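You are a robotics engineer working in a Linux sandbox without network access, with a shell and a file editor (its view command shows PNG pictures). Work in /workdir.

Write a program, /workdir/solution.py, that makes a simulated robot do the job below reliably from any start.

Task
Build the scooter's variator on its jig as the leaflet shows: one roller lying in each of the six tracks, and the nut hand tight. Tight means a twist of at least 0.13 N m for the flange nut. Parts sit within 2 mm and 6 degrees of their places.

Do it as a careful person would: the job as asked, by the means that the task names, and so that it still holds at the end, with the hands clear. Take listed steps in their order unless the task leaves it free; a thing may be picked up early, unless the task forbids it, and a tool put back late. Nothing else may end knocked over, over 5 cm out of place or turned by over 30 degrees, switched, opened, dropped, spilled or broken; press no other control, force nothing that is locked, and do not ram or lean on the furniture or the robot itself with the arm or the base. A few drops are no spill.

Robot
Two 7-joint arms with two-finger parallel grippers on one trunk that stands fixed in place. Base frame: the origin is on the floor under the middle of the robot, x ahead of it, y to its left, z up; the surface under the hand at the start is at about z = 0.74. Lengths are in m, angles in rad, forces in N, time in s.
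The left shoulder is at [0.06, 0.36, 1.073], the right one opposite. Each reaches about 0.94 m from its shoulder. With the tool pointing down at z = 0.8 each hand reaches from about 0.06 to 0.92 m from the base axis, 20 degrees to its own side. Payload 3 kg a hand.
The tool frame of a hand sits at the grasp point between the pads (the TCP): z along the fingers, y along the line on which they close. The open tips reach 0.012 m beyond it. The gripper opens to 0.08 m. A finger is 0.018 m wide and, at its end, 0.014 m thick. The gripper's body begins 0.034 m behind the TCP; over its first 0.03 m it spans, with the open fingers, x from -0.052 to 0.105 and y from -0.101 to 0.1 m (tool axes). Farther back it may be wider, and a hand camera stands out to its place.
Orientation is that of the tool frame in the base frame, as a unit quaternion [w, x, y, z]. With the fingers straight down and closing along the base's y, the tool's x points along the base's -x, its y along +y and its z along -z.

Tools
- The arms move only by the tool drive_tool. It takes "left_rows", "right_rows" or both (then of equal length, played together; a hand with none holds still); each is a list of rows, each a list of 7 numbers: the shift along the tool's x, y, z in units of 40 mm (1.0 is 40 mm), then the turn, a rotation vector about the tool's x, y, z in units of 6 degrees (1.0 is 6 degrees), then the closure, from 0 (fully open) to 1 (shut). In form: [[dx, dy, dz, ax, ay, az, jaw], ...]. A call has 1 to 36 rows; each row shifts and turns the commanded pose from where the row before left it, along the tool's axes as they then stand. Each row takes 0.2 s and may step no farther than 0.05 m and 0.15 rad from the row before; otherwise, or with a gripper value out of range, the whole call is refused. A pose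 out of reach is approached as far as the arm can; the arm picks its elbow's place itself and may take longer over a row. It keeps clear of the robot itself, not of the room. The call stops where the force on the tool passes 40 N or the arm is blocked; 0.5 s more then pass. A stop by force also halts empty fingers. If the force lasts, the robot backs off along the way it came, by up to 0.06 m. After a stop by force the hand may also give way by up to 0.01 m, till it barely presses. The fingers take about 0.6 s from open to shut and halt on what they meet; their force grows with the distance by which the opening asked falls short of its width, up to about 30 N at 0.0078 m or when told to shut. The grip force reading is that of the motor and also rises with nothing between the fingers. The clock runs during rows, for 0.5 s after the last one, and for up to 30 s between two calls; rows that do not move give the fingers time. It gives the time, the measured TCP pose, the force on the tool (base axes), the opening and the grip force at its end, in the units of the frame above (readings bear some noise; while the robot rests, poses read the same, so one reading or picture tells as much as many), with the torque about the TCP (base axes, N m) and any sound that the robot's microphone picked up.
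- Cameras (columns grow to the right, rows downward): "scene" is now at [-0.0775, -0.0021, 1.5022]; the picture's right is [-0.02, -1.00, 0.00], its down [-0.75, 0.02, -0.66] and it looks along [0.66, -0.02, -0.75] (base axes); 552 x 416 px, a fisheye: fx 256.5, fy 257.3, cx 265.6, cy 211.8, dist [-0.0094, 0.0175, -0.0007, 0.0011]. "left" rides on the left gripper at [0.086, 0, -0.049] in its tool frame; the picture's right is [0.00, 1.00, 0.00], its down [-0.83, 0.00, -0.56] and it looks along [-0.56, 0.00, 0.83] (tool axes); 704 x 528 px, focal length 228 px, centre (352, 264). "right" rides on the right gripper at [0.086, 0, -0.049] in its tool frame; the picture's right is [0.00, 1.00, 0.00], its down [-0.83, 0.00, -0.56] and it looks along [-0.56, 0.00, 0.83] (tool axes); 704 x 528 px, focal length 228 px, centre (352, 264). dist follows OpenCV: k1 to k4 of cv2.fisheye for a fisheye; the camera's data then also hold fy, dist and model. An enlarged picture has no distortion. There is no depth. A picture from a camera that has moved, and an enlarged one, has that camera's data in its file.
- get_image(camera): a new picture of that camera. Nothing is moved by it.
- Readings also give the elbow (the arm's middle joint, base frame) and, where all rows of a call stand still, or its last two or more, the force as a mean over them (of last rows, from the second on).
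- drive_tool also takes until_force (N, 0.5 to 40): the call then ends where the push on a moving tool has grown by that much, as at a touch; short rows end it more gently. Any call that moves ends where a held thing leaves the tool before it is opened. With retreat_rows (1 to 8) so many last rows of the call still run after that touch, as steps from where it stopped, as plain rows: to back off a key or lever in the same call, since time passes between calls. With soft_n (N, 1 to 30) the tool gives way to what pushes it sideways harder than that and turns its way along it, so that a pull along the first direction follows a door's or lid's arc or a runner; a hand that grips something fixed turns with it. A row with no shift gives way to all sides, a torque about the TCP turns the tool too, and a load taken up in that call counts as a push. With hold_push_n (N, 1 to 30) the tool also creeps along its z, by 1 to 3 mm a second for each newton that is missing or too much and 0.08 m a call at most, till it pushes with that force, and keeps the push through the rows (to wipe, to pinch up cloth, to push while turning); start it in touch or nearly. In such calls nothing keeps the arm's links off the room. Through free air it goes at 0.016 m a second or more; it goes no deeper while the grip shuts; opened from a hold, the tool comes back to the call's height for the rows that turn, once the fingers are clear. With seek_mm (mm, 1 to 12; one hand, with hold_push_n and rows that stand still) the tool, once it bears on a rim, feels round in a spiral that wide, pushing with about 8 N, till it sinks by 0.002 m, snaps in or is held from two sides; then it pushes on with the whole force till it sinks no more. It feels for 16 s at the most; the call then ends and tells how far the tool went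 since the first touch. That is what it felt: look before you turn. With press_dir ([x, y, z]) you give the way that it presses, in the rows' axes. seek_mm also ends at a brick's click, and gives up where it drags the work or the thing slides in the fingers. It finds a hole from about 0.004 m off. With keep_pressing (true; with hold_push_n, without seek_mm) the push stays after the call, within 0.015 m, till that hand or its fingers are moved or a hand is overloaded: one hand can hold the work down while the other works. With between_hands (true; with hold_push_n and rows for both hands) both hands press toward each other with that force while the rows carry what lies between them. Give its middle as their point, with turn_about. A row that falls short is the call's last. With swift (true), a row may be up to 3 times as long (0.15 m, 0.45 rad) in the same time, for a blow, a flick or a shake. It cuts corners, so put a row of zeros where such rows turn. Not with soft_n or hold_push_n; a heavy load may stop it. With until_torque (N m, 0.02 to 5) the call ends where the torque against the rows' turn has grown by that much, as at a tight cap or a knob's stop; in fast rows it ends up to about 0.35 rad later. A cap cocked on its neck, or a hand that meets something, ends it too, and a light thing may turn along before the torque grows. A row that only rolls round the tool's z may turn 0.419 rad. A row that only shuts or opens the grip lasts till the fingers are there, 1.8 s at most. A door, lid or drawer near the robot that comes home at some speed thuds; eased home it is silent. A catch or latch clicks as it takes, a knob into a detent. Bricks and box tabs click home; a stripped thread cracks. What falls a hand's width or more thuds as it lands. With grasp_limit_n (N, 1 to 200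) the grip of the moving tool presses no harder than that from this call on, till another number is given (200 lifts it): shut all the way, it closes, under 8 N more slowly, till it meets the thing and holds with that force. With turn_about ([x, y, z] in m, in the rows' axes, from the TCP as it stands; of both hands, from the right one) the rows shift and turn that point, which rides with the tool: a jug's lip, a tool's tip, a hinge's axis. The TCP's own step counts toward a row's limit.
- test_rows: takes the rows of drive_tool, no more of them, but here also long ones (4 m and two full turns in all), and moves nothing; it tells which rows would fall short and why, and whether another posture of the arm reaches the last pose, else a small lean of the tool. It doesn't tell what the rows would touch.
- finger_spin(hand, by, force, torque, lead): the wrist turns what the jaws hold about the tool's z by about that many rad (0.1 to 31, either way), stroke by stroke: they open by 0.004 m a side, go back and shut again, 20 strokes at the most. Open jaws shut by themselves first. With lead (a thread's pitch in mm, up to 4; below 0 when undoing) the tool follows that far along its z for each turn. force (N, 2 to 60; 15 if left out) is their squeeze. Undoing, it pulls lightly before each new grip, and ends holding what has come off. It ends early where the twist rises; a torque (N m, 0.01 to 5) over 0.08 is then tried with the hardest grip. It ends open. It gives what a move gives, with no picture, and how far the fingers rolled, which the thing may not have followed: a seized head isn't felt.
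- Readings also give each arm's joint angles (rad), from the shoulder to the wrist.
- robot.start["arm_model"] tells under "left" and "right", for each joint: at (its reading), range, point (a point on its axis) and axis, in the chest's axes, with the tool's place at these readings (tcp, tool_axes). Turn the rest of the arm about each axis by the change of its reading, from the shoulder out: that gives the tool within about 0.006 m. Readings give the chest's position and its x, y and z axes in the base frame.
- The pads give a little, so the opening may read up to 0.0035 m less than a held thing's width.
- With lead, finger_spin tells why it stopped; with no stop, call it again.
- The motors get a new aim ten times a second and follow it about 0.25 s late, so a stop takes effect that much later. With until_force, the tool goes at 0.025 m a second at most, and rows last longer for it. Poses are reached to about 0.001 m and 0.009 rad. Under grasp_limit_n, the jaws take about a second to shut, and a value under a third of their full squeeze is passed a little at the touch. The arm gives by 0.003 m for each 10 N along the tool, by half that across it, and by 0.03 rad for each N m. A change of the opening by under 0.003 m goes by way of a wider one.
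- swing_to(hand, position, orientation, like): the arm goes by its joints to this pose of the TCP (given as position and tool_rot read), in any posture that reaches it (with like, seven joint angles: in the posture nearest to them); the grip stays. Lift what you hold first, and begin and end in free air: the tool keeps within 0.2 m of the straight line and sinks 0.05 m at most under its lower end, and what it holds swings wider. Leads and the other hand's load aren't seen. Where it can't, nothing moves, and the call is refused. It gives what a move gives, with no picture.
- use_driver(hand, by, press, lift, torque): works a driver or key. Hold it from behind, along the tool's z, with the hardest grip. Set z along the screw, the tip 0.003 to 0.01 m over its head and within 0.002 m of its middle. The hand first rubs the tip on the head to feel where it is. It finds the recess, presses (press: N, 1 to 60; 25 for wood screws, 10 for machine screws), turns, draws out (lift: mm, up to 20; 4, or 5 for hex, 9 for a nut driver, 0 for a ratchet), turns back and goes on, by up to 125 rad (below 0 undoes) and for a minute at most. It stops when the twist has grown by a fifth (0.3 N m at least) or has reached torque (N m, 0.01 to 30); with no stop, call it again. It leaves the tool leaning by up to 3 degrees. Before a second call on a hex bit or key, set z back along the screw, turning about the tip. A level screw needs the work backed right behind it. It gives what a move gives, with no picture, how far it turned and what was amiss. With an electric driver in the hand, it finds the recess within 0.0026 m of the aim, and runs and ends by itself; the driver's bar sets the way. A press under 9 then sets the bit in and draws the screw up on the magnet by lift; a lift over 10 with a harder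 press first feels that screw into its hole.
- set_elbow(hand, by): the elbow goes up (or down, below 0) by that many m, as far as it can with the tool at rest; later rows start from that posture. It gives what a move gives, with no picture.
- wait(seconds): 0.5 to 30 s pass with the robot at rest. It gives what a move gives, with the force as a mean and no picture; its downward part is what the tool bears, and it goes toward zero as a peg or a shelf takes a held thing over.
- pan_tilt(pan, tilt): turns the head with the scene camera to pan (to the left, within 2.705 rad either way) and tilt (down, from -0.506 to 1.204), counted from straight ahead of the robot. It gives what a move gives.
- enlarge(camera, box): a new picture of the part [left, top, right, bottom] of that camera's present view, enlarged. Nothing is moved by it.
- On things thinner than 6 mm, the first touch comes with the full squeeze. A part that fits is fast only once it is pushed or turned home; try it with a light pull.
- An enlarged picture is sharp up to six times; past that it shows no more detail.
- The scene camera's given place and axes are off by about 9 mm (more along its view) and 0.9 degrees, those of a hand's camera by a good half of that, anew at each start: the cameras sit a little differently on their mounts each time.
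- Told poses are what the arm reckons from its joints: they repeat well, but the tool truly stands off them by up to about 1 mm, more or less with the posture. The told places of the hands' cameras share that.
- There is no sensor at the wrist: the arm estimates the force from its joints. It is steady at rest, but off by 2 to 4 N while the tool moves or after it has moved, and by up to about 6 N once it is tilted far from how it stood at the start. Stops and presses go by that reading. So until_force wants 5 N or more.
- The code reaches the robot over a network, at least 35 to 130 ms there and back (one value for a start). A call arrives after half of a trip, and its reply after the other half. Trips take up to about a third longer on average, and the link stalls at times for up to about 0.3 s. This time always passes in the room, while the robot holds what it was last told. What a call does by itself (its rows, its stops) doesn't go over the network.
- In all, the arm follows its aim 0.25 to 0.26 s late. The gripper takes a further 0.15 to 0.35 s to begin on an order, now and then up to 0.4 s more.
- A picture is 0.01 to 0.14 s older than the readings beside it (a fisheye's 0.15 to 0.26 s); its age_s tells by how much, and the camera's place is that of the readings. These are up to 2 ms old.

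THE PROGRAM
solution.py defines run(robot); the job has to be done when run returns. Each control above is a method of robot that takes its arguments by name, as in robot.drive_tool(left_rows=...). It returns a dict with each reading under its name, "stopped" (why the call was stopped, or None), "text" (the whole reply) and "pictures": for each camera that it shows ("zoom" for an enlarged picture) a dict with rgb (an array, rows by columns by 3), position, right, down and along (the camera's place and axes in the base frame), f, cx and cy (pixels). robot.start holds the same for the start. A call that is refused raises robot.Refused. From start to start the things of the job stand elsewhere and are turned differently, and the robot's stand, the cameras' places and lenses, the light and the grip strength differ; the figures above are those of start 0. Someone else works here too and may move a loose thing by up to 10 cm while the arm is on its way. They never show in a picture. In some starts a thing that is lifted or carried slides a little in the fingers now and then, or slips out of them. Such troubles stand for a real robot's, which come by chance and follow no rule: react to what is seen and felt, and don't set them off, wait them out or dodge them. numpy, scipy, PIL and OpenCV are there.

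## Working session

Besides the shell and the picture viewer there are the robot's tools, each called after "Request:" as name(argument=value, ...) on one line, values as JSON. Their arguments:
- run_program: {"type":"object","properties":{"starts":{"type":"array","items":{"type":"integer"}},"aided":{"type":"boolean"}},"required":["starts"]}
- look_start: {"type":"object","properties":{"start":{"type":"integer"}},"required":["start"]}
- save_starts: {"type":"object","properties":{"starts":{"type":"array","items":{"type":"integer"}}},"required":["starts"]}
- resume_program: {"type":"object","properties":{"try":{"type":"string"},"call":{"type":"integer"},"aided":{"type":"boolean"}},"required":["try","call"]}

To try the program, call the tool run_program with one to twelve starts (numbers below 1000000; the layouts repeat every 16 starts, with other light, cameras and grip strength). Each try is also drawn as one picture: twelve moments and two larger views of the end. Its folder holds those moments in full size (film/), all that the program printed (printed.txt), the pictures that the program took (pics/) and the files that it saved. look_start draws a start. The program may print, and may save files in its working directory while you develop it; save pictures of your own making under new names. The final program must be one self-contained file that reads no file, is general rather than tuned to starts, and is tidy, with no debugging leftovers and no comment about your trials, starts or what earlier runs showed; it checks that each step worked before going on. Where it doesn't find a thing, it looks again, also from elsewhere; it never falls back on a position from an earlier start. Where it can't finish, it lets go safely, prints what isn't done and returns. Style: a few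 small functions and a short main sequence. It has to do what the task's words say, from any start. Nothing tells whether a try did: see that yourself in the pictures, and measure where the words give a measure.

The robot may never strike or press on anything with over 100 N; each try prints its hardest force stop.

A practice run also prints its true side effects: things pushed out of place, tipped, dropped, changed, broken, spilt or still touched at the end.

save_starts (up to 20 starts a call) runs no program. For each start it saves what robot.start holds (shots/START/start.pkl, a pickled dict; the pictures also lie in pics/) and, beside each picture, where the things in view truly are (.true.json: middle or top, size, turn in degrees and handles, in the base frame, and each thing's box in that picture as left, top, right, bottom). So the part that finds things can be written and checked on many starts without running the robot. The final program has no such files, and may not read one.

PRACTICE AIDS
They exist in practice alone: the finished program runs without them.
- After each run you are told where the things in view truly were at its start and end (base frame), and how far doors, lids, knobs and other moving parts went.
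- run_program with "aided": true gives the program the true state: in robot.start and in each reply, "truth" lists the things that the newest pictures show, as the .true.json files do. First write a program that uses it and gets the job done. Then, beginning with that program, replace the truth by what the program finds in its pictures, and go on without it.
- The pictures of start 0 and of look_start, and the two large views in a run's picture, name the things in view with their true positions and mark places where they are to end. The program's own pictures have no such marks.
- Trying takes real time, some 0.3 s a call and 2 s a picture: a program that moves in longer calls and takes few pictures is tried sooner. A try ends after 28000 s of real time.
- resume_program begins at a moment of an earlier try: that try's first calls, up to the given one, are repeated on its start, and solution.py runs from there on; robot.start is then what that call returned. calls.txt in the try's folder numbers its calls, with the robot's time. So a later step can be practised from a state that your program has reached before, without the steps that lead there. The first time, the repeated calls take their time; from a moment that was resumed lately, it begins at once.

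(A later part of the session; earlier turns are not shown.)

```bash
cd /workdir; ls; ls src dev; wc -l src/*.py; cat src/1_base.py src/2_shapes.py
```

```text
__pycache__
dev
pics
runs
shots
solution.py
src
src_old
start0
dev:
X0.pkl
ba.py
devlog.py
dimfit.py
dims.py
e1.py
e2.py
e3.py
e4.py
e5.py
e6.py
e7.py
e8.py
exp_common.py
geo.py
lib0.py
mk.sh
mont.py
mount0.pkl
t_find.py
topview.py
truth.py
util.py

src:
1_base.py
2_shapes.py
3_vision.py
4_hand.py
5_bench.py
   86 src/1_base.py
  158 src/2_shapes.py
  183 src/3_vision.py
  132 src/4_hand.py
   90 src/5_bench.py
  649 total
"""Builds the scooter's variator on its jig, in the order of the leaflet.

Lengths are in mm and angles in degrees, except where the robot is spoken to.
A pose is a 4 x 4 matrix. A part's frame has its origin in the middle of the
face that is down when it is built in, and its z along its axis.
"""
import itertools
from typing import NamedTuple

import cv2
import numpy as np
from scipy.optimize import least_squares
from scipy.spatial.transform import Rotation

X, Y, Z = np.eye(3)
inv, norm = np.linalg.inv, np.linalg.norm
TABLE = 740.0


class Mishap(Exception):
    """A step went wrong, and may be tried again."""


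# ------------------------------------------------------------------ geometry

def turn(vector):
    """The pose that turns about a vector by its length in degrees."""
    T = np.eye(4)
    T[:3, :3] = cv2.Rodrigues(np.radians(np.asarray(vector, float)))[0]
    return T


def shift(vector):
    T = np.eye(4)
    T[:3, 3] = vector
    return T


def placed(T, point):
    """T's orientation at another point."""
    return shift(np.asarray(point) - T[:3, 3]) @ T


def spun(T, period, step):
    """A pose turned about its own axis in steps, through a period."""
    return [T @ turn(Z * angle) for angle in np.arange(0, max(period, 1), step)]


def apply(T, points):
    return np.asarray(points) @ T[:3, :3].T + T[:3, 3]


def unit(v):
    return v / np.maximum(norm(v, axis=-1, keepdims=True), 1e-12)


def dot(a, b):
    return (a * b).sum(axis=-1)


def polar(radius, angle, z=0.0):
    a = np.radians(angle)
    return np.stack(np.broadcast_arrays(radius * np.cos(a), radius * np.sin(a), z), -1)


def bearing(v):
    return np.degrees(np.arctan2(v[..., 1], v[..., 0]))


def wrap(angle, period=360.0):
    return (angle + period / 2) % period - period / 2


def angle_between(a, b):
    return np.degrees(np.arctan2(norm(np.cross(a, b), axis=-1), dot(a, b)))


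def swing(a, b):
    """The shortest turn that takes direction a to direction b."""
    return turn(unit(np.cross(a, b)) * angle_between(a, b))


def turn_vector(T):
    return np.degrees(Rotation.from_matrix(T[:3, :3]).as_rotvec())


# --------------------------------------------------------------- part shapes

def circle(radius, z, centre=(0, 0, 0), corners=48):
    return polar(radius, np.linspace(0, 360, corners + 1), z) + centre


def rectangle(x0, x1, y, z):
    return np.array([(x0, -y, z), (x1, -y, z), (x1, y, z), (x0, y, z), (x0, -y, z)])


def strokes(lines, spacing):
    """Evenly spaced points on polylines, and the lines' directions there."""
    points, directions = [np.zeros((0, 3))], [np.zeros((0, 3))]
    for line in lines:
        steps = np.diff(np.asarray(line, float), axis=0)
        ends = np.cumsum(norm(steps, axis=1))
        count = max(1, round(ends[-1] / spacing))
        at = (np.arange(count) + 0.5) * ends[-1] / count
        k = np.searchsorted(ends, at)
        points.append(np.asarray(line)[k + 1] - unit(steps[k]) * (ends[k] - at)[:, None])
        directions.append(unit(steps[k]))
    return np.vstack(points), np.vstack(directions)


class Block(NamedTuple):
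    """An obstacle: an upright cylinder, tube or box on the floor of a frame."""
    top: float
    radius: float = 0.0
    bore: float = -np.inf
    half: tuple = (0.0, 0.0)
    frame: np.ndarray = np.eye(4)

    def moved(self, T):
        return self._replace(frame=T @ self.frame)

    def distance(self, points):
        q = apply(inv(self.frame), points)
        x, y = np.abs(q[..., 0]) - self.half[0], np.abs(q[..., 1]) - self.half[1]
        out = np.hypot(np.maximum(x, 0), np.maximum(y, 0)) + np.minimum(np.maximum(x, y), 0)
        return np.maximum(np.maximum(out - self.radius, self.bore - out), np.maximum(q[..., 2] - self.top, -q[..., 2]))


def box(x0, x1, y0, y1, top):
    return Block(top, half=((x1 - x0) / 2, (y1 - y0) / 2), frame=shift(((x0 + x1) / 2, (y0 + y1) / 2, 0)))


class Shape:
    """A turned body, given by its section (radius, height), and further edges on it.

    rings: the section's corners that show as edges (all if left out);
    posts: upright cylinders (centre, radius, foot, top);
    grain: the size of the features that a search needs;
    period: its symmetry about the axis (0 if round); reversible: alike from both ends;
    topples: it may also be found on its side or its head;
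    blocks: the room it takes, beginning with the piece that is gripped.
    """

    def __init__(self, name, tint, section, rings=None, lines=(), posts=(), grain=0.6, period=0,
                 reversible=False, topples=False, blocks=None):
        self.name, self.tint, self.grain, self.period = name, np.array(tint), grain, period
        self.radius, self.height = np.max(section, axis=0)
        self.middle = Z * self.height / 2
        self.blocks = blocks or [Block(self.height, self.radius)]
        rings = section if rings is None else rings
        lines = [circle(r, z) for r, z in rings if r > 0] + list(lines)
        self.points, self.directions = strokes(lines, 2.5 * grain)
        self.posts = list(posts) + [(np.zeros(3), r, z0, z1) for (r, z0), (r1, z1) in zip(rings, rings[1:])
                                    if r == r1 and z1 > z0 + 3]
        solid = np.zeros((round(self.height * 10) + 3, round(self.radius * 10) + 3), np.uint8)
        cv2.fillPoly(solid, [np.round(np.array(section) * 10).astype(np.int32) + (0, 1)], 1)
        self.solid = cv2.erode(solid, np.ones((3, 3))) > 0
        self.flip = shift(Z * self.height) @ turn(X * 180)
        self.lying = shift(Z * self.radius) @ turn(Y * 90) @ shift(-self.middle)
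        self.reversible = reversible
        step = 15 if period < 120 else 600 / self.radius / (period / 60)
        self.rests = [spun(np.eye(4), period, step)]
        if topples:
            self.rests.append([turn(Z * a) @ T for a in range(0, 180 if reversible else 360, 15)
                               for T in spun(self.lying, period, 30)])
        if topples and not reversible:
            self.rests.append(spun(self.flip, period, step))

    def contains(self, points):
        rows, columns = self.solid.shape
        r = np.minimum(np.hypot(points[..., 0], points[..., 1]) * 10 + 0.5, columns - 1)
        z = np.clip(points[..., 2] * 10 + 1.5, 0, rows - 1)
        return self.solid[z.astype(int), r.astype(int)]

    def edges(self, eye):
        """The edge points, and their directions, that show from a point in its frame."""
        points, directions = [self.points], [self.directions]
        for centre, radius, foot, top in self.posts:
            away = np.hypot(*(eye - centre)[:2])
            if away > 1.5 * radius:
                sides = bearing(eye - centre) + np.degrees(np.arccos(radius / away)) * np.array([-1, 1])
                heights = np.arange(foot + self.grain, top, 2 * self.grain)
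                points.append(centre + polar(radius, sides[:, None], heights).reshape(-1, 3))
                directions.append(np.tile(Z, (len(points[-1]), 1)))
        points, directions = np.vstack(points), np.vstack(directions)
        sight = points[:, None] + unit(eye - points)[:, None] * SIGHT_STEPS
        shows = ~self.contains(sight).any(axis=1)
        return points[shows], directions[shows]


def ring_section(inner, outer, height, bevel_in, bevel_out):
    return [(inner + bevel_in, 0), (outer - bevel_out, 0), (outer, bevel_out),
            (outer, height - bevel_out), (outer - bevel_out, height), (inner + bevel_in, height),
            (inner, height - bevel_in), (inner, bevel_in)]


def plate_outline():
    angles = np.arange(0, 361, 4)
    radii = np.interp(np.abs(wrap(angles, 120)), [0, 22, 28, 36, 44, 52, 60],
                      [42.5, 42.5, 41, 36.7, 33, 30.5, 29.6])
    return polar(radii, angles, 2)


SIGHT_STEPS = np.geomspace(0.3, 40, 14)[:, None]
PINS = polar(33, np.array([0, 120, 240]))
TRACKS = np.arange(30, 360, 60)

# Tints: how much redder than blue, how much greener than both, and the leeway in each.
GREY, BLUE, YELLOW = (-0.1, -0.02, 0.22, 0.09), (-0.87, -0.02, 0.35, 0.15), (0.69, 0.21, 0.2, 0.1)
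WOOD, RED = (0.36, 0.04, 0.15, 0.1), (0.7, -0.31, 0.45, 0.22)

SHIM = Shape("dark shim", GREY, ring_section(7, 13.5, 2, 0.35, 0.4), reversible=True)
WASHER = Shape("bright washer", GREY, ring_section(5.4, 11, 2.5, 0.4, 0.4), reversible=True)
SLEEVE = Shape("steel sleeve", GREY, ring_section(6.7, 10, 28, 0.8, 0.42), reversible=True, topples=True)
ROLLER = Shape("roller", BLUE, ring_section(2.9, 8, 13, 0, 0.75)[:-2], lines=[circle(5.7, 0), circle(5.7, 13)],
               reversible=True, topples=True)
BUSH = Shape("guide bush", GREY, [(3.7, 0), (4.45, 0), (4.9, 0.45), (4.9, 5.45), (7.75, 5.45), (7.75, 14.6),
                                  (7.35, 15), (3.7, 15), (3.15, 14.45), (3.15, 0.55)], topples=True)
NUT = Shape("flange nut", GREY, [(5.3, 0), (11.5, 0), (11.5, 1.6), (9.5, 1.6), (9.5, 14), (5.3, 14)],
            rings=[(5.25, 0), (11.5, 0.33), (11.5, 1.57), (5.27, 14)],
            lines=[circle(10.97, 14, corners=6)] + [polar(10.97, a, np.array([2, 14])) for a in range(0, 360, 60)],
            period=60, topples=True, blocks=[Block(14, 11), Block(1.6, 11.5)])
PLATE = Shape("ramp plate", YELLOW, [(6.8, 0), (29, 0), (29, 2), (12.8, 2), (12.8, 12.3), (7.6, 12.7), (6.8, 11.8)],
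              rings=[(12.8, 2.1), (12.8, 12.3), (7.6, 12.7), (6.8, 11.8)],
              lines=[plate_outline()] + [circle(5.3, 2, pin) for pin in PINS],
              grain=1, period=120, blocks=[Block(12.7, 12.8), Block(2, 42.5)])
SHEAVE = Shape("sliding sheave", GREY, [(10.3, 0), (14, 0), (45, 7.4), (45, 26), (42, 26), (42, 17.8),
                                        (13.5, 17.8), (13.5, 25.5), (10.3, 25.5)],
               rings=[(45, 7.4), (45, 26), (41.9, 26), (13.5, 25.5), (10.9, 25.5)],
               lines=[circle(2, 38.6, pin) for pin in PINS]
               + [apply(turn(Z * a), [(15, y, 17.8), (40, y, 17.8)]) for a in TRACKS for y in (-7.15, 7.15)],
               posts=[(pin, 2.9, 24, 38) for pin in PINS], grain=1, period=120,
               blocks=[Block(25.5, 13.5), Block(17.8, 45), Block(26, 45, 42)]
               + [Block(38.6, 2.9, frame=shift(pin)) for pin in PINS])
JIG = Shape("jig", RED, [(0, 36), (45, 36), (45, 39), (6.4, 48.5), (6.4, 88.5), (5, 90), (5, 102.5),
                         (4, 102.5), (4, 104.5), (0, 104.5)],
            rings=[(45, 39), (4, 104.5)], posts=[(np.zeros(3), 6.4, 50, 88)],
            lines=[rectangle(-70.6, -57.3, 50.1, 14.2), circle(4, 104.5), circle(4, 104.5)]
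            + [circle(4.5, 16.2, (x, y, 0)) for x in (-63, 63) for y in (-78.1, 78.1)], grain=1.2, period=360,
            blocks=[box(-75, 75, -90, 90, 14.2), Block(47, 47), Block(89, 6.4), Block(104.5, 5)])
BOARD = Shape("board", WOOD, [(0, 0), (100, 0), (100, 12), (0, 12)], rings=[], lines=[rectangle(-100, 100, 140, 12)],
              grain=2.5, period=180, blocks=[box(-100, 100, -140, 140, 12)])
```

```bash
cd /workdir; cat src/3_vision.py
```

```text
# -------------------------------------------------------------------- vision

class View:
    """A picture of a hand camera, with the poses of the camera and the tool."""

    def __init__(self, picture, tool, mount, gap, white):
        self.rgb, self.focal, self.white = picture["rgb"], picture["f"], white
        self.centre = np.array([picture["cx"], picture["cy"]]) - 0.5
        self.tool, self.camera, self.gap = tool, tool @ mount, gap
        self.eye = self.camera[:3, 3]
        self.levels = {}

    def pixels(self, points):
        q = (points - self.eye) @ self.camera[:3, :3]
        return q[..., :2] / np.maximum(q[..., 2:], 1) * self.focal + self.centre

    def on_level(self, pixels, z):
        """The points at height z that show at some pixels."""
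        rays = (pixels - self.centre) / self.focal @ self.camera[:3, :2].T + self.camera[:3, 2]
        return self.eye + rays * (z - self.eye[2]) / np.minimum(rays[..., 2:], -1e-3)

    def scale(self, point):
        """Pixels to the mm at a point."""
        return self.focal / ((point - self.eye) @ self.camera[:3, 2])

    def shows(self, points):
        """Which points are in the picture and not behind the hand."""
        uv = self.pixels(points)
        shown = ((uv > 2) & (uv < np.array(self.rgb.shape[1::-1]) - 3)).all(axis=-1)
        here, eye = apply(inv(self.tool), points), apply(inv(self.tool), self.eye)
        for x in (-9.5, 0, 9.5):
            part = (x - here[..., 0]) / (eye[0] - here[..., 0])
            y, z = np.moveaxis(here + (eye - here) * part[..., None], -1, 0)[1:]
            y = np.abs(y) - self.gap / 2 - np.clip(-7 - z, 0, 17) * 0.6
            shown &= ~((part > 0) & (part < 1) & ((z < -32) | ((z < 12.5) & (y > -0.3) & (y < 15.5))))
        return shown

    def colours(self, points):
        uv = self.pixels(points).astype(np.float32).reshape(-1, points.shape[-2], 2)
        found = cv2.remap(self.rgb, uv, None, cv2.INTER_LINEAR, borderMode=cv2.BORDER_REPLICATE)
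        return found.reshape(points.shape).astype(np.float32)

    def patches(self, tint, size, least, region):
        """The pixels where a tint fills at least a share of a square this many mm wide, fullest first."""
        colours = cv2.resize(self.rgb, None, fx=0.25, fy=0.25, interpolation=cv2.INTER_AREA)
        red, green, blue = np.moveaxis(np.log((colours + 1.0) / self.white), -1, 0)
        pixels = np.moveaxis(np.indices(red.shape)[::-1], 0, -1) * 4 + 1.5
        points = self.on_level(pixels, TABLE + 12)
        mask = np.hypot((red - blue - tint[0]) / tint[2], (green - (red + blue) / 2 - tint[1]) / tint[3]) < 1
        width = int(size * self.scale(self.on_level(pixels.mean(axis=(0, 1)), TABLE)) / 8) * 2 + 1
        fill = cv2.blur(np.float32(mask & region(points)), (width, width), borderType=cv2.BORDER_CONSTANT)
        fill = cv2.GaussianBlur(fill, (0, 0), width / 6)
        peaks = (fill > least) & (fill == cv2.dilate(fill, np.ones((width // 2 | 1,) * 2)))
        return pixels[peaks][np.argsort(-fill[peaks])]

    def level(self, shrink):
        """The picture's slopes at 1 / shrink of its size, their noise, and a map of its
        edges as complex numbers: strength up to 1, and twice the normal's angle."""
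        if shrink not in self.levels:
            image = cv2.GaussianBlur(np.sqrt(self.rgb.astype(np.float32) + 4), (0, 0), 0.45 * shrink + 0.5)
            image = cv2.warpAffine(image, np.eye(2, 3) / shrink, (round(image.shape[1] / shrink),
                                                                 round(image.shape[0] / shrink)),
                                   borderMode=cv2.BORDER_REPLICATE)
            gx, gy = (cv2.Scharr(image, -1, *order) / 32 for order in ((1, 0), (0, 1)))
            double = ((gx + 1j * gy) ** 2).sum(axis=2)
            size = np.sqrt(np.abs(double)).astype(np.float32) + 1e-6
            noise = 2.5 * np.median(size) + 0.02
            crest = (size / cv2.dilate(size, np.ones((3, 3)))) ** 2
            edges = double / (size ** 2 + (1.5 * noise) ** 2) * crest
            self.levels[shrink] = gx, gy, noise, edges.astype(np.complex64)
        return self.levels[shrink]

    def outline(self, shape, T):
        """The visible edge points of a posed shape, their pixels and their normals there."""
        points, directions = shape.edges(apply(inv(T), self.eye))
        world = apply(T, points)
        shown = self.shows(world)
        uv = self.pixels(world[shown])
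        along = unit(self.pixels(apply(T, points[shown] + 0.1 * directions[shown])) - uv)
        return points[shown], uv, along[:, ::-1] * (1, -1)

    def crossings(self, uv, normals, shrink, span):
        """Offsets and strengths of the edges that cross the normals near the pixels."""
        gx, gy, noise, _ = self.level(shrink)
        steps = np.arange(-span - 1, span + 2)
        at = (uv[:, None] / shrink + normals[:, None] * steps[:, None]).astype(np.float32)
        gx, gy = (cv2.remap(g, at, None, cv2.INTER_LINEAR) for g in (gx, gy))
        nx, ny = normals.T[:, :, None, None]
        across, aside = norm(gx * nx + gy * ny, axis=2), norm(gx * ny - gy * nx, axis=2)[:, 1:-1]
        before, here, after = across[:, :-2], across[:, 1:-1], across[:, 2:]
        peak = (here > before) & (here >= after)
        offsets = steps[1:-1] + peak * (after - before) / (4 * here - 2 * before - 2 * after + 1e-9 + ~peak)
        size = np.maximum(here - 1.5 * aside, 0) ** 2
        return offsets * shrink, peak * size / (size + noise ** 2)


def grain_in(view, shape, T):
    """How far the picture may be shrunk for a search of this shape."""
    return max(1.0, round(2 * view.scale(T[:3, 3]) * shape.grain) / 2)


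def search(view, shape, guesses, reach):
    """Slides each guessed pose over the picture by up to reach; gives (score, pose), best first."""
    shrink = grain_in(view, shape, guesses[0])
    span = int(reach * view.scale(guesses[0][:3, 3]) / shrink) + 1
    edges = np.pad(view.level(shrink)[3], span + 1)
    slides = np.mgrid[-span:span + 1, -span:span + 1].reshape(2, -1)
    found = []
    for T in guesses:
        _, uv, normals = view.outline(shape, T)
        if len(uv) < 12:
            continue
        u, v = np.round(uv / shrink).astype(int).T + span + 1
        met = edges.take((v * edges.shape[1] + u)[:, None] + slides[1] * edges.shape[1] + slides[0])
        scores = ((normals @ (1, -1j)).astype(np.complex64) ** 2 @ met).real / len(uv)
        middle = apply(T, shape.middle)
        moved = view.on_level(view.pixels(middle) + slides[:, scores.argmax()] * shrink, middle[2])
        found.append((scores.max(), shift(moved - middle) @ T))
    return sorted(found, key=lambda item: -item[0])


def refine(view, shape, T, slack, axes=np.eye(4)):
    """Fits a shape's edges to the picture's; gives (share of edges met, pose).

    slack: how far it is likely to shift along and turn about the given axes."""
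    middle = placed(axes, apply(T, shape.middle))
    start = inv(middle) @ T
    slack = np.maximum(np.array(slack, float), 1e-4)
    x, coarse = np.zeros(6), grain_in(view, shape, T)

    def posed(change):
        return middle @ shift(change[:3]) @ turn(change[3:]) @ start

    for shrink in (coarse, max(1.0, round(coarse) / 2), max(1.0, round(coarse / 2) / 2)):
        points, uv, normals = view.outline(shape, posed(x))
        if len(uv) < 12:
            return 0.0, T
        slopes = np.stack([((view.pixels(apply(posed(x + 0.01 * e), points)) - uv) * normals).sum(1) * 100
                           for e in np.eye(6)], axis=1)
        offsets, strengths = view.crossings(uv, normals, shrink, 6)
        step = np.zeros(6)
        for width in np.geomspace(2.2, 0.7, 8) * shrink:
            votes = strengths * np.exp(-0.5 * ((offsets - (slopes @ step)[:, None]) / width) ** 2)
            total = votes.sum(axis=1) + 1e-9
            weighted = slopes.T * total / (total + 0.3) / (3 * width) ** 2
            step = np.linalg.solve(weighted @ slopes + np.diag(slack ** -2),
                                   weighted @ ((votes * offsets).sum(axis=1) / total) - x / slack ** 2)
        x = x + step
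    misses = (offsets - (slopes @ step)[:, None]) / shrink
    return (strengths * np.exp(-0.5 * misses ** 2)).max(axis=1).mean(), posed(x)


def locate(view, shape, guesses, reach, slack, keep=3):
    """The best fit (score, pose) of a shape near some guessed poses."""
    fits = [refine(view, shape, T, slack) for _, T in search(view, shape, guesses, reach)[:keep]]
    return max(fits, key=lambda fit: fit[0], default=(0.0, guesses[0]))


LENS = np.array([[0, -0.8271, -0.5621, 86], [1, 0, 0, 0], [0, -0.5621, 0.8271, -49], [0, 0, 0, 1]])


def fit_mount(views, seen, jig):
    """The camera's pose on the hand, and the jig's, under which all views of the jig agree.

    seen: the jig's pose as fitted in each view. Also gives each view's error."""
    marks = np.vstack([rectangle(-63, 63, 78, 16)[:4], circle(45, 38.7, corners=4)[:4], [Z * 105] * 2])
    local = [apply(inv(view.camera) @ T, marks) for view, T in zip(views, seen)]

    def unpack(x):
        return LENS @ shift(x[:3]) @ turn(x[3:6]), jig @ shift(x[6:9]) @ turn(Z * x[9])

    def errors(x):
        mount, T = unpack(x)
        misses = []
        for view, true in zip(views, local):
            q = apply(inv(view.tool @ mount) @ T, marks)
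            misses.append((q[:, :2] / q[:, 2:] - true[:, :2] / true[:, 2:]) * true[:, 2:])
        return np.ravel(misses)

    x = least_squares(errors, np.zeros(10), loss="soft_l1", f_scale=0.3).x
    return *unpack(x), np.sqrt((errors(x).reshape(len(views), -1) ** 2).mean(axis=1))
```

```bash
cd /workdir; cat src/4_hand.py src/5_bench.py
```

```text
# --------------------------------------------------------------------- hands

def attitude(yaw, tip=0.0):
    """The tool pointing down, turned by yaw and tipped about its closing line (camera up)."""
    return turn(Z * yaw) @ turn(Y * (180 + tip))


class Hand:
    """One arm with its gripper and camera."""

    def __init__(self, robot, side):
        self.robot, self.side = robot, side
        self.sign = 1 if side == "left" else -1
        self.shoulder = np.array([60, 360 * self.sign, 1073])
        self.reading, self.jaw = robot.start, 0.0
        self.mount, self.offset, self.white = LENS, np.zeros(3), np.ones(3)
        self.aim = self.pose

    def read(self, name):
        return self.reading[f"{self.side}_{name}"]

    @property
    def pose(self):
        T = shift(np.array(self.read("position")) * 1000 + self.offset)
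        T[:3, :3] = Rotation.from_quat(np.roll(self.read("tool_rot"), -1)).as_matrix()
        return T

    @property
    def gap(self):
        return self.read("width") * 1000

    def posture(self, T):
        """Shoulder to wrist distance, and the three wrist angles, with the elbow up."""
        z = T[..., :3, 2]
        forearm = flange = T[..., :3, 3] - 207 * z - self.shoulder
        for _ in range(4):
            out = unit(forearm - z * dot(forearm, z)[..., None])
            wrist = flange - 88 * out
            length = norm(wrist, axis=-1)
            bend = 0.21 + np.arccos(np.minimum((length ** 2 + 392.8 ** 2 - 326.6 ** 2) / (785.6 * length), 1))
            hinge = unit(np.cross(Z, wrist))
            forearm = unit(wrist * np.cos(bend)[..., None] + np.cross(hinge, wrist) * np.sin(bend)[..., None])
        roll = -self.sign * np.degrees(np.arctan2(dot(T[..., :3, 1], out), -dot(T[..., :3, 0], out)))
        return length, angle_between(hinge, np.cross(out, z)), angle_between(forearm, z), wrap(roll + 45) - 45

    def strain(self, T):
        """How awkward poses are: 0 is easy, and 1 is the limit of the arm."""
        length, twist, bend, roll = self.posture(T)
        parts = [(length - 660) / 54, (360 - length) / 80, (twist - 25) / 75, (35 - bend) / 25,
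                 (np.abs(roll + 45) - 115) / 40]
        return norm(np.maximum(parts, 0), axis=0)

    def split(self, T):
        """An orientation as a lean from straight down and a yaw within the wrist's range."""
        lean = swing(-Z, T[:3, 2])
        yaw = bearing(-(inv(lean) @ T)[:3, 0])
        nominal = bearing(T[:3, 3] - self.shoulder) + self.sign * self.posture(T)[3]
        return turn_vector(lean), nominal + wrap(yaw - nominal)

    def path(self, start, end, step):
        """Poses from start to end, eased at both ends, that keep the wrist in its range."""
        (lean, yaw), (lean_end, yaw_end) = self.split(start), self.split(end)
        way = end[:3, 3] - start[:3, 3]
        ease = 0.7 if step > 10 else 0.0
        rows = max(norm(way) / step, np.hypot(norm(lean_end - lean), yaw_end - yaw) / 8)
        parts = np.linspace(0, 1, int(rows * (1 + 0.57 * ease)) + 2)[1:]
        return [shift(start[:3, 3] + way * s) @ turn(lean + (lean_end - lean) * s)
                @ attitude(yaw + (yaw_end - yaw) * s)
                for s in (1 - ease) * parts + ease * parts ** 2 * (3 - 2 * parts)]

    def play(self, poses, trust=0.0, **options):
        """Drives through the poses; gives the reason for a stop, if any."""
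        steps = [inv(a) @ b for a, b in zip([self.aim] + poses, poses)]
        rows = [[*(T[:3, 3] / 40).tolist(), *(turn_vector(T) / 6).tolist(), self.jaw] for T in steps]
        for k in range(0, len(rows), 36):
            self.reading = self.robot.drive_tool(**{f"{self.side}_rows": rows[k:k + 36]}, **options)
            if self.reading["stopped"]:
                self.aim = self.pose
                return self.reading["stopped"]
        self.aim = poses[-1]
        miss = inv(self.aim) @ self.pose
        self.aim = self.aim @ shift(trust * miss[:3, 3]) @ turn(trust * turn_vector(miss))
        return None

    def move(self, *goals, step=45.0, **options):
        ends = (self.aim,) + goals
        poses = [T for a, b in zip(ends, goals) for T in self.path(a, b, step)]
        return self.play(poses + ([] if options else poses[-1:]), 0.0 if options else 0.3, **options)

    def settle(self, goal, within, axes=np.eye(3)[:2]):
        """Comes in anew, always from the same side, till the tool is close enough along some axes."""
        for _ in range(8):
            miss = self.pose[:3, 3] - goal[:3, 3]
            if norm(axes @ miss) < within:
                return
            self.aim = placed(self.aim, self.aim[:3, 3] + 0.7 * (self.pose - self.aim)[:3, 3])
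            self.play([shift((-1.5, 1.5, 2)) @ goal] * 2 + [goal] * 3)

    def set_gap(self, gap, **options):
        self.jaw = float(np.clip(1 - gap / 80, 0, 1))
        self.play([self.aim], **options)

    def rest(self):
        self.reading = self.robot.wait(seconds=0.5)

    def park(self):
        self.jaw = 0.0
        spot = shift((400, 480 * self.sign, 1000)) @ attitude(0)
        if norm(self.aim - spot) > 5:
            self.move(spot)

    def facing(self, point, distance, yaw, tip=0.0):
        """The nearest easy pose to that from which the camera faces a point."""
        camera = attitude(yaw, tip) @ self.mount
        T = placed(attitude(yaw, tip), point - distance * camera[:3, 2] - camera[:3, 3])
        back = unit((self.shoulder - point) * (1, 1, 0))
        poses = np.array([shift(back * pull) @ T for pull in range(0, 300, 10)])
        return poses[np.maximum(self.strain(poses), 0.8).argmin()]

    def look(self, point, radius):
        """An enlarged view of what lies within a radius of a point."""
        q = apply(inv(self.pose @ self.mount), np.vstack([circle(radius, 0), circle(0, radius / 2)]) + point)
        uv = np.clip(q[:, :2] / np.maximum(q[:, 2:], 1) * 228 + (352, 264), 0, (704, 528))
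        half = np.array([352, 264]) * max(1 / 6, *np.ptp(uv, axis=0) / (704, 528))
        middle = np.clip((uv.min(axis=0) + uv.max(axis=0)) / 2, half, (704, 528) - half)
        box = [*(middle - half).tolist(), *(middle + half).tolist()]
        picture = self.robot.enlarge(camera=self.side, box=box)["pictures"]["zoom"]
        lens = np.eye(4)
        lens[:3, :3] = Rotation.from_matrix(np.stack([picture[k] for k in ("right", "down", "along")], 1)).as_matrix()
        return View(picture, placed(lens @ inv(LENS), self.pose[:3, 3]), self.mount, self.gap, self.white)


# ----------------------------------------------------------------- the bench

# In the jig's frame: its white label, and what stands on the table behind the work.
LABEL = strokes([rectangle(-68, -60, 47, 14.2)], 1)[0]
FURNITURE = [box(36, 450, -585, -214, 90), box(175, 450, -220, 240, 260)]
LOOSE = (SHEAVE, PLATE, ROLLER, BUSH, NUT, SLEEVE, SHIM, WASHER)
STANDS = {SHIM: 10, WASHER: 10, PLATE: 11.5}


class Part(NamedTuple):
    shape: Shape
    pose: np.ndarray
    score: float = 1.0

    @property
    def middle(self):
        return apply(self.pose, self.shape.middle)

    @property
    def blocks(self):
        return [block.moved(self.pose) for block in self.shape.blocks]

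    def overlaps(self, other):
        return norm((self.middle - other.middle)[:2]) < max(self.shape.radius, other.shape.radius) + 3


class Bench:
    """What is known of the table: the jig and what is built on it, the boards and the loose parts."""

    def __init__(self, jig):
        self.jig, self.boards, self.loose, self.built = jig, [], [], []
        self.furniture = [block.moved(jig) for block in FURNITURE]

    def open_ground(self, points):
        """Which points lie over the table's top, clear of the furniture and of the jig's bright spots."""
        x, y, _ = np.moveaxis(apply(inv(self.jig), points), -1, 0)
        clear = [block.distance(points) > 0 for block in self.furniture]
        return np.all(clear + [np.abs(x + 22) < 208, np.abs(y) < 610, np.hypot(x, y) > 45,
                               np.hypot(np.abs(x) - 63, np.abs(y) - 78) > 9,
                               (np.abs(x + 63) > 9) | (np.abs(y) > 53)], axis=0)

    def supports(self, shape, view, pixel, height):
        """The points on which a part can rest if it shows at a pixel and its middle is so high."""
        slabs = [board.blocks[0] for board in self.boards] + [JIG.blocks[0].moved(self.jig)]
        found = []
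        for slab, lift in [(None, 0)] + [(slab, slab.top + stand) for slab in slabs
                                         for stand in {0, STANDS.get(shape, 0)}]:
            point = view.on_level(pixel, TABLE + lift + height) * (1, 1, 0) + Z * (TABLE + 6)
            if slab.distance(point) < 4 if slab else all(other.distance(point) > -2 for other in slabs):
                found.append(point + Z * (lift - 6))
        return found

    def recognise(self, view, pixel, shapes, reach):
        """The part, of one of some shapes and at rest, that best fits the picture near a pixel."""
        trials = []
        for shape in shapes:
            for rests in shape.rests:
                height = apply(rests[0], shape.middle)[2]
                for point in self.supports(shape, view, pixel, height):
                    found = search(view, shape, [shift(point) @ T for T in rests], reach)
                    trials += [(score, shape, T) for score, T in found[:2]]
        parts = []
        for _, shape, T in sorted(trials, key=lambda trial: -trial[0])[:6]:
            sag = 6 if shape.period == 120 else 0.7
            score, T = refine(view, shape, T, (5, 5, sag, sag, sag, 10))
            parts.append(Part(shape, T, score))
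        return max(parts, key=lambda part: part.score, default=None)

    def find_boards(self, view):
        for pixel in view.patches(WOOD, 200, 0.5, self.open_ground)[:1]:
            point = view.on_level(pixel, TABLE + 12) - Z * 12
            guesses = [shift(point + X * x) @ T for T in BOARD.rests[0] for x in (-20, 20)]
            score, T = locate(view, BOARD, guesses, 45, (9, 9, 0.3, 0.1, 0.1, 3))
            if score > 0.5:
                self.boards.append(Part(BOARD, T, score))

    def find_parts(self, view):
        """Takes note of the loose parts in a picture."""
        for shapes in ([SHEAVE], [PLATE], [ROLLER], [BUSH, NUT, SLEEVE, SHIM, WASHER]):
            large = shapes[0].period == 120
            for pixel in view.patches(shapes[0].tint, 70 if large else 15, 0.3 if large else 0.15, self.open_ground)[:12]:
                part = self.recognise(view, pixel, shapes, 22 if large else 9)
                if part:
                    self.trace.append((part, view))
                if part and part.score > 0.45:
                    rivals = [other for other in self.loose if other.overlaps(part)]
                    if all(other.score < part.score for other in rivals):
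                        self.loose = [other for other in self.loose if not other.overlaps(part)] + [part]
```

```bash
cd /workdir; cat dev/t_find.py dev/util.py dev/truth.py dev/mk.sh dev/devlog.py dev/exp_common.py dev/e8.py
```

```text
import sys; sys.path.insert(0,'/workdir/dev')
from util import *
from truth import *
from multiprocessing import Pool
cv2.setNumThreads(1)
def one(s):
    V,J=tiles(s); T=[t for t in truth(s) if 'board' not in t['name']]; B=Bench(J['right']); B.trace=[]; t0=time.process_time()
    wide=[v for v in V if 1/v.scale(v.info['point'])>0.7]
    for v in wide: B.find_boards(v)
    for v in V:
        if v not in wide: B.find_parts(v)
    out=['== %d  %.0fs boards %s'%(s,time.process_time()-t0,[(round(float(b.score),2),*(b.pose[:2,3]-B.jig[:2,3]).round(1).tolist(),round(float(wrap(bearing(b.pose[:3,0]),180)),1)) for b in B.boards])]
    rec=[]
    def match(p):
        for t in T:
            d=p.middle-np.array(t['centre'])*1000+(Z*6.3 if p.shape is SHEAVE else 0)
            if p.shape.name in t['name'] and norm(d)<7: return t,d
        return None,None
    got=[]
    for p in B.loose:
        t,d=match(p); got.append(t)
        if t is None: out.append('  FALSE %s %.2f %s'%(p.shape.name,p.score,(p.middle-B.jig[:3,3]).round()))
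        elif norm(d)>2.5 and p.shape is not PLATE: out.append('  off %s %.2f %s'%(p.shape.name,p.score,d))
        if t: rec.append((p.shape.name,'best',p.score))
    for t in T:
        if t not in got: out.append('  MISS %s %s %s'%(t['name'],t['centre'],[(p.shape.name,round(float(p.score),2)) for p,v in B.trace if norm(p.middle-np.array(t['centre'])*1000)<20]))
    for p,v in B.trace: rec.append((p.shape.name,'true' if match(p)[0] else 'false',p.score))
    return '\n'.join(out),rec
if __name__=='__main__':
    R=[]
    for o,r in Pool(2).imap(one,[int(a) for a in sys.argv[1:]] or range(16)): print(o,flush=True); R+=r
    for n in sorted({r[0] for r in R}):
        print('%-15s'%n,*['%s %d %s'%(k,len(x),np.percentile(x,[0,10,50,90,100])) for k in ('best','true','false') for x in [[r[2] for r in R if r[:2]==(n,k)]] if x])
import glob, pickle, time, sys
SRC=''.join(open(f).read() for f in sorted(glob.glob('/workdir/src/[1-8]_*.py')))
exec(compile(SRC,'src','exec'))
np.set_printoptions(precision=2,suppress=True,linewidth=170)
def toolpose(pic,r,h,mode='b'):
    C=np.eye(4); C[:3,:3]=Rotation.from_matrix(np.array([pic['right'],pic['down'],pic['along']]).T).as_matrix(); C[:3,3]=np.array(pic['position'])*1000
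    T=C@inv(LENS)
    return T if mode=='a' else placed(T,np.array(r[h+'_position'])*1000)
def draw(view,items,gamma=0.7):
    im=np.ascontiguousarray((255*(view.rgb/view.rgb.max())**gamma).astype('u1')[...,::-1])
    for shape,T in items:
        for u,v in view.outline(shape,T)[1]:
            cv2.circle(im,(int(u*16),int(v*16)),14,(0,0,255),-1,cv2.LINE_AA,4)
    return im
def mont(ims,cols,w=704,out='/tmp/m.png'):
    ims=[cv2.resize(i,(w,w*3//4),interpolation=cv2.INTER_AREA) for i in ims]
    while len(ims)%cols: ims.append(np.zeros_like(ims[0]))
    cv2.imwrite(out,np.vstack([np.hstack(ims[i:i+cols]) for i in range(0,len(ims),cols)]))
def load(run):
    out=[]
    for d in pickle.load(open(glob.glob(f'/workdir/runs/{run}*/views.pkl')[0],'rb')):
        d['rgb']=cv2.imdecode(d['rgb'],1); v=View(d,d['tool'],d['mount'],d['gap'],d.get('white',np.ones(3))); v.info=d; out.append(v)
    return out
def runof(s): return glob.glob(f'/workdir/runs/01[56]_start{s%16+16}')[0].split('/')[-1]
def tiles(s):
    V=load(runof(s)); J=V[0].info['jigs']
    out=[v for v in V if abs(v.info['point'][2]-740)<3 and not np.allclose(v.info['mount'],LENS) and any(abs(v.info['point'][0]-J[v.info['side']][0,3]-x)<6 for x in (-145,35,-75))]
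    for side in J:
        cal=[v for v in V if v.info['side']==side and abs(v.info['point'][2]-760)<3][-1]; mine=[v for v in out if v.info['side']==side]
        cal.camera=cal.tool@mine[0].info['mount']; cal.eye=cal.camera[:3,3]
        w=np.percentile(cal.colours(apply(J[side],LABEL)),75,axis=0)
        for v in mine: v.white=w
    return out,J
import json, glob, numpy as np
JIGS={0:(715,-10),5:(715,-10),1:(765,-10),15:(765,-10),2:(765,-60),3:(815,-10),4:(815,40),6:(815,-110),10:(815,-110),7:(665,40),8:(715,-110),9:(865,-10),11:(665,-110),12:(815,-160),13:(865,-110),14:(715,-160)}
def truth(s):
    out=[]
    for f in sorted(glob.glob(f'/workdir/shots/{s%16}/pics/*.true.json')):
        for t in json.load(open(f))['things']:
            if not any(t['name']==o['name'] and t['centre']==o['centre'] for o in out): out.append(t)
    return out
if __name__=='__main__':
    for s in range(16):
        J=np.array(JIGS[s]); T=truth(s)
        print(s,J,len(T))
        print('  ',' | '.join('%s %d %d %d t%d'%(t['name'].split()[-1][:4]+t['name'][0],*(np.array(t['centre'])*1000-[*J,740]).round(),t['tilt']) for t in T))
#!/bin/bash
cd /workdir; cat src/[1-8]_*.py dev/devlog.py dev/exp_common.py "$@" > solution.py; python3 -m py_compile solution.py; date

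# ---- dev logging
import pickle, time
_LOG=[]
_look=Hand.look
def _logged(self,point,radius):
    v=_look(self,point,radius)
    _LOG.append(dict(rgb=cv2.imencode('.png',v.rgb)[1],f=v.focal,cx=v.centre[0]+.5,cy=v.centre[1]+.5,tool=v.tool,mount=self.mount,gap=v.gap,side=self.side,point=np.array(point),time=self.reading['time']))
    v.index=len(_LOG)-1
    return v
Hand.look=_logged
np.set_printoptions(precision=2,suppress=True,linewidth=170)
def _dump(): pickle.dump(_LOG,open('views.pkl','wb'))

def st(h,tag,goal=None):
    e='err %s %s'%(h.pose[:3,3]-(h.aim if goal is None else goal)[:3,3],turn_vector(h.pose@inv(h.aim if goal is None else goal)))
    extra=[l for l in h.reading['text'].split('\n') if not l.startswith(('time','left','right','chest','head'))]
    print(tag,'t',h.reading['time'],h.pose[:3,3],e,'gap %.1f'%h.gap,'F',h.read('wrist_force'),'M',h.read('wrist_torque'),'post',np.array(h.posture(h.pose)).round(),'q',np.degrees(h.read('joint angles')).round(),extra or '')
def run(robot):
    t0=time.time()
    try: body(robot)
    finally: _dump(); print('real',time.time()-t0,time.strftime('%X'))
def body(robot):
    L,R=Hand(robot,'left'),Hand(robot,'right')
    L.park(); J=find_jig(R)
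    for h,o in ((R,L),(L,R)):
        o.park(); calibrate(h,J)
        for y in (95,285,475):
            p=apply(h.jig,(-40,y*h.sign,0))
            h.move(h.facing(p,320,0)); st(h,'station')
            for x in (-145,35): h.look(apply(h.jig,(x,y*h.sign,0)),115)
            if y==285: h.look(apply(h.jig,(-75,y*h.sign,0)),220)
    _LOG[0]['jigs']=dict(left=L.jig,right=R.jig)
```

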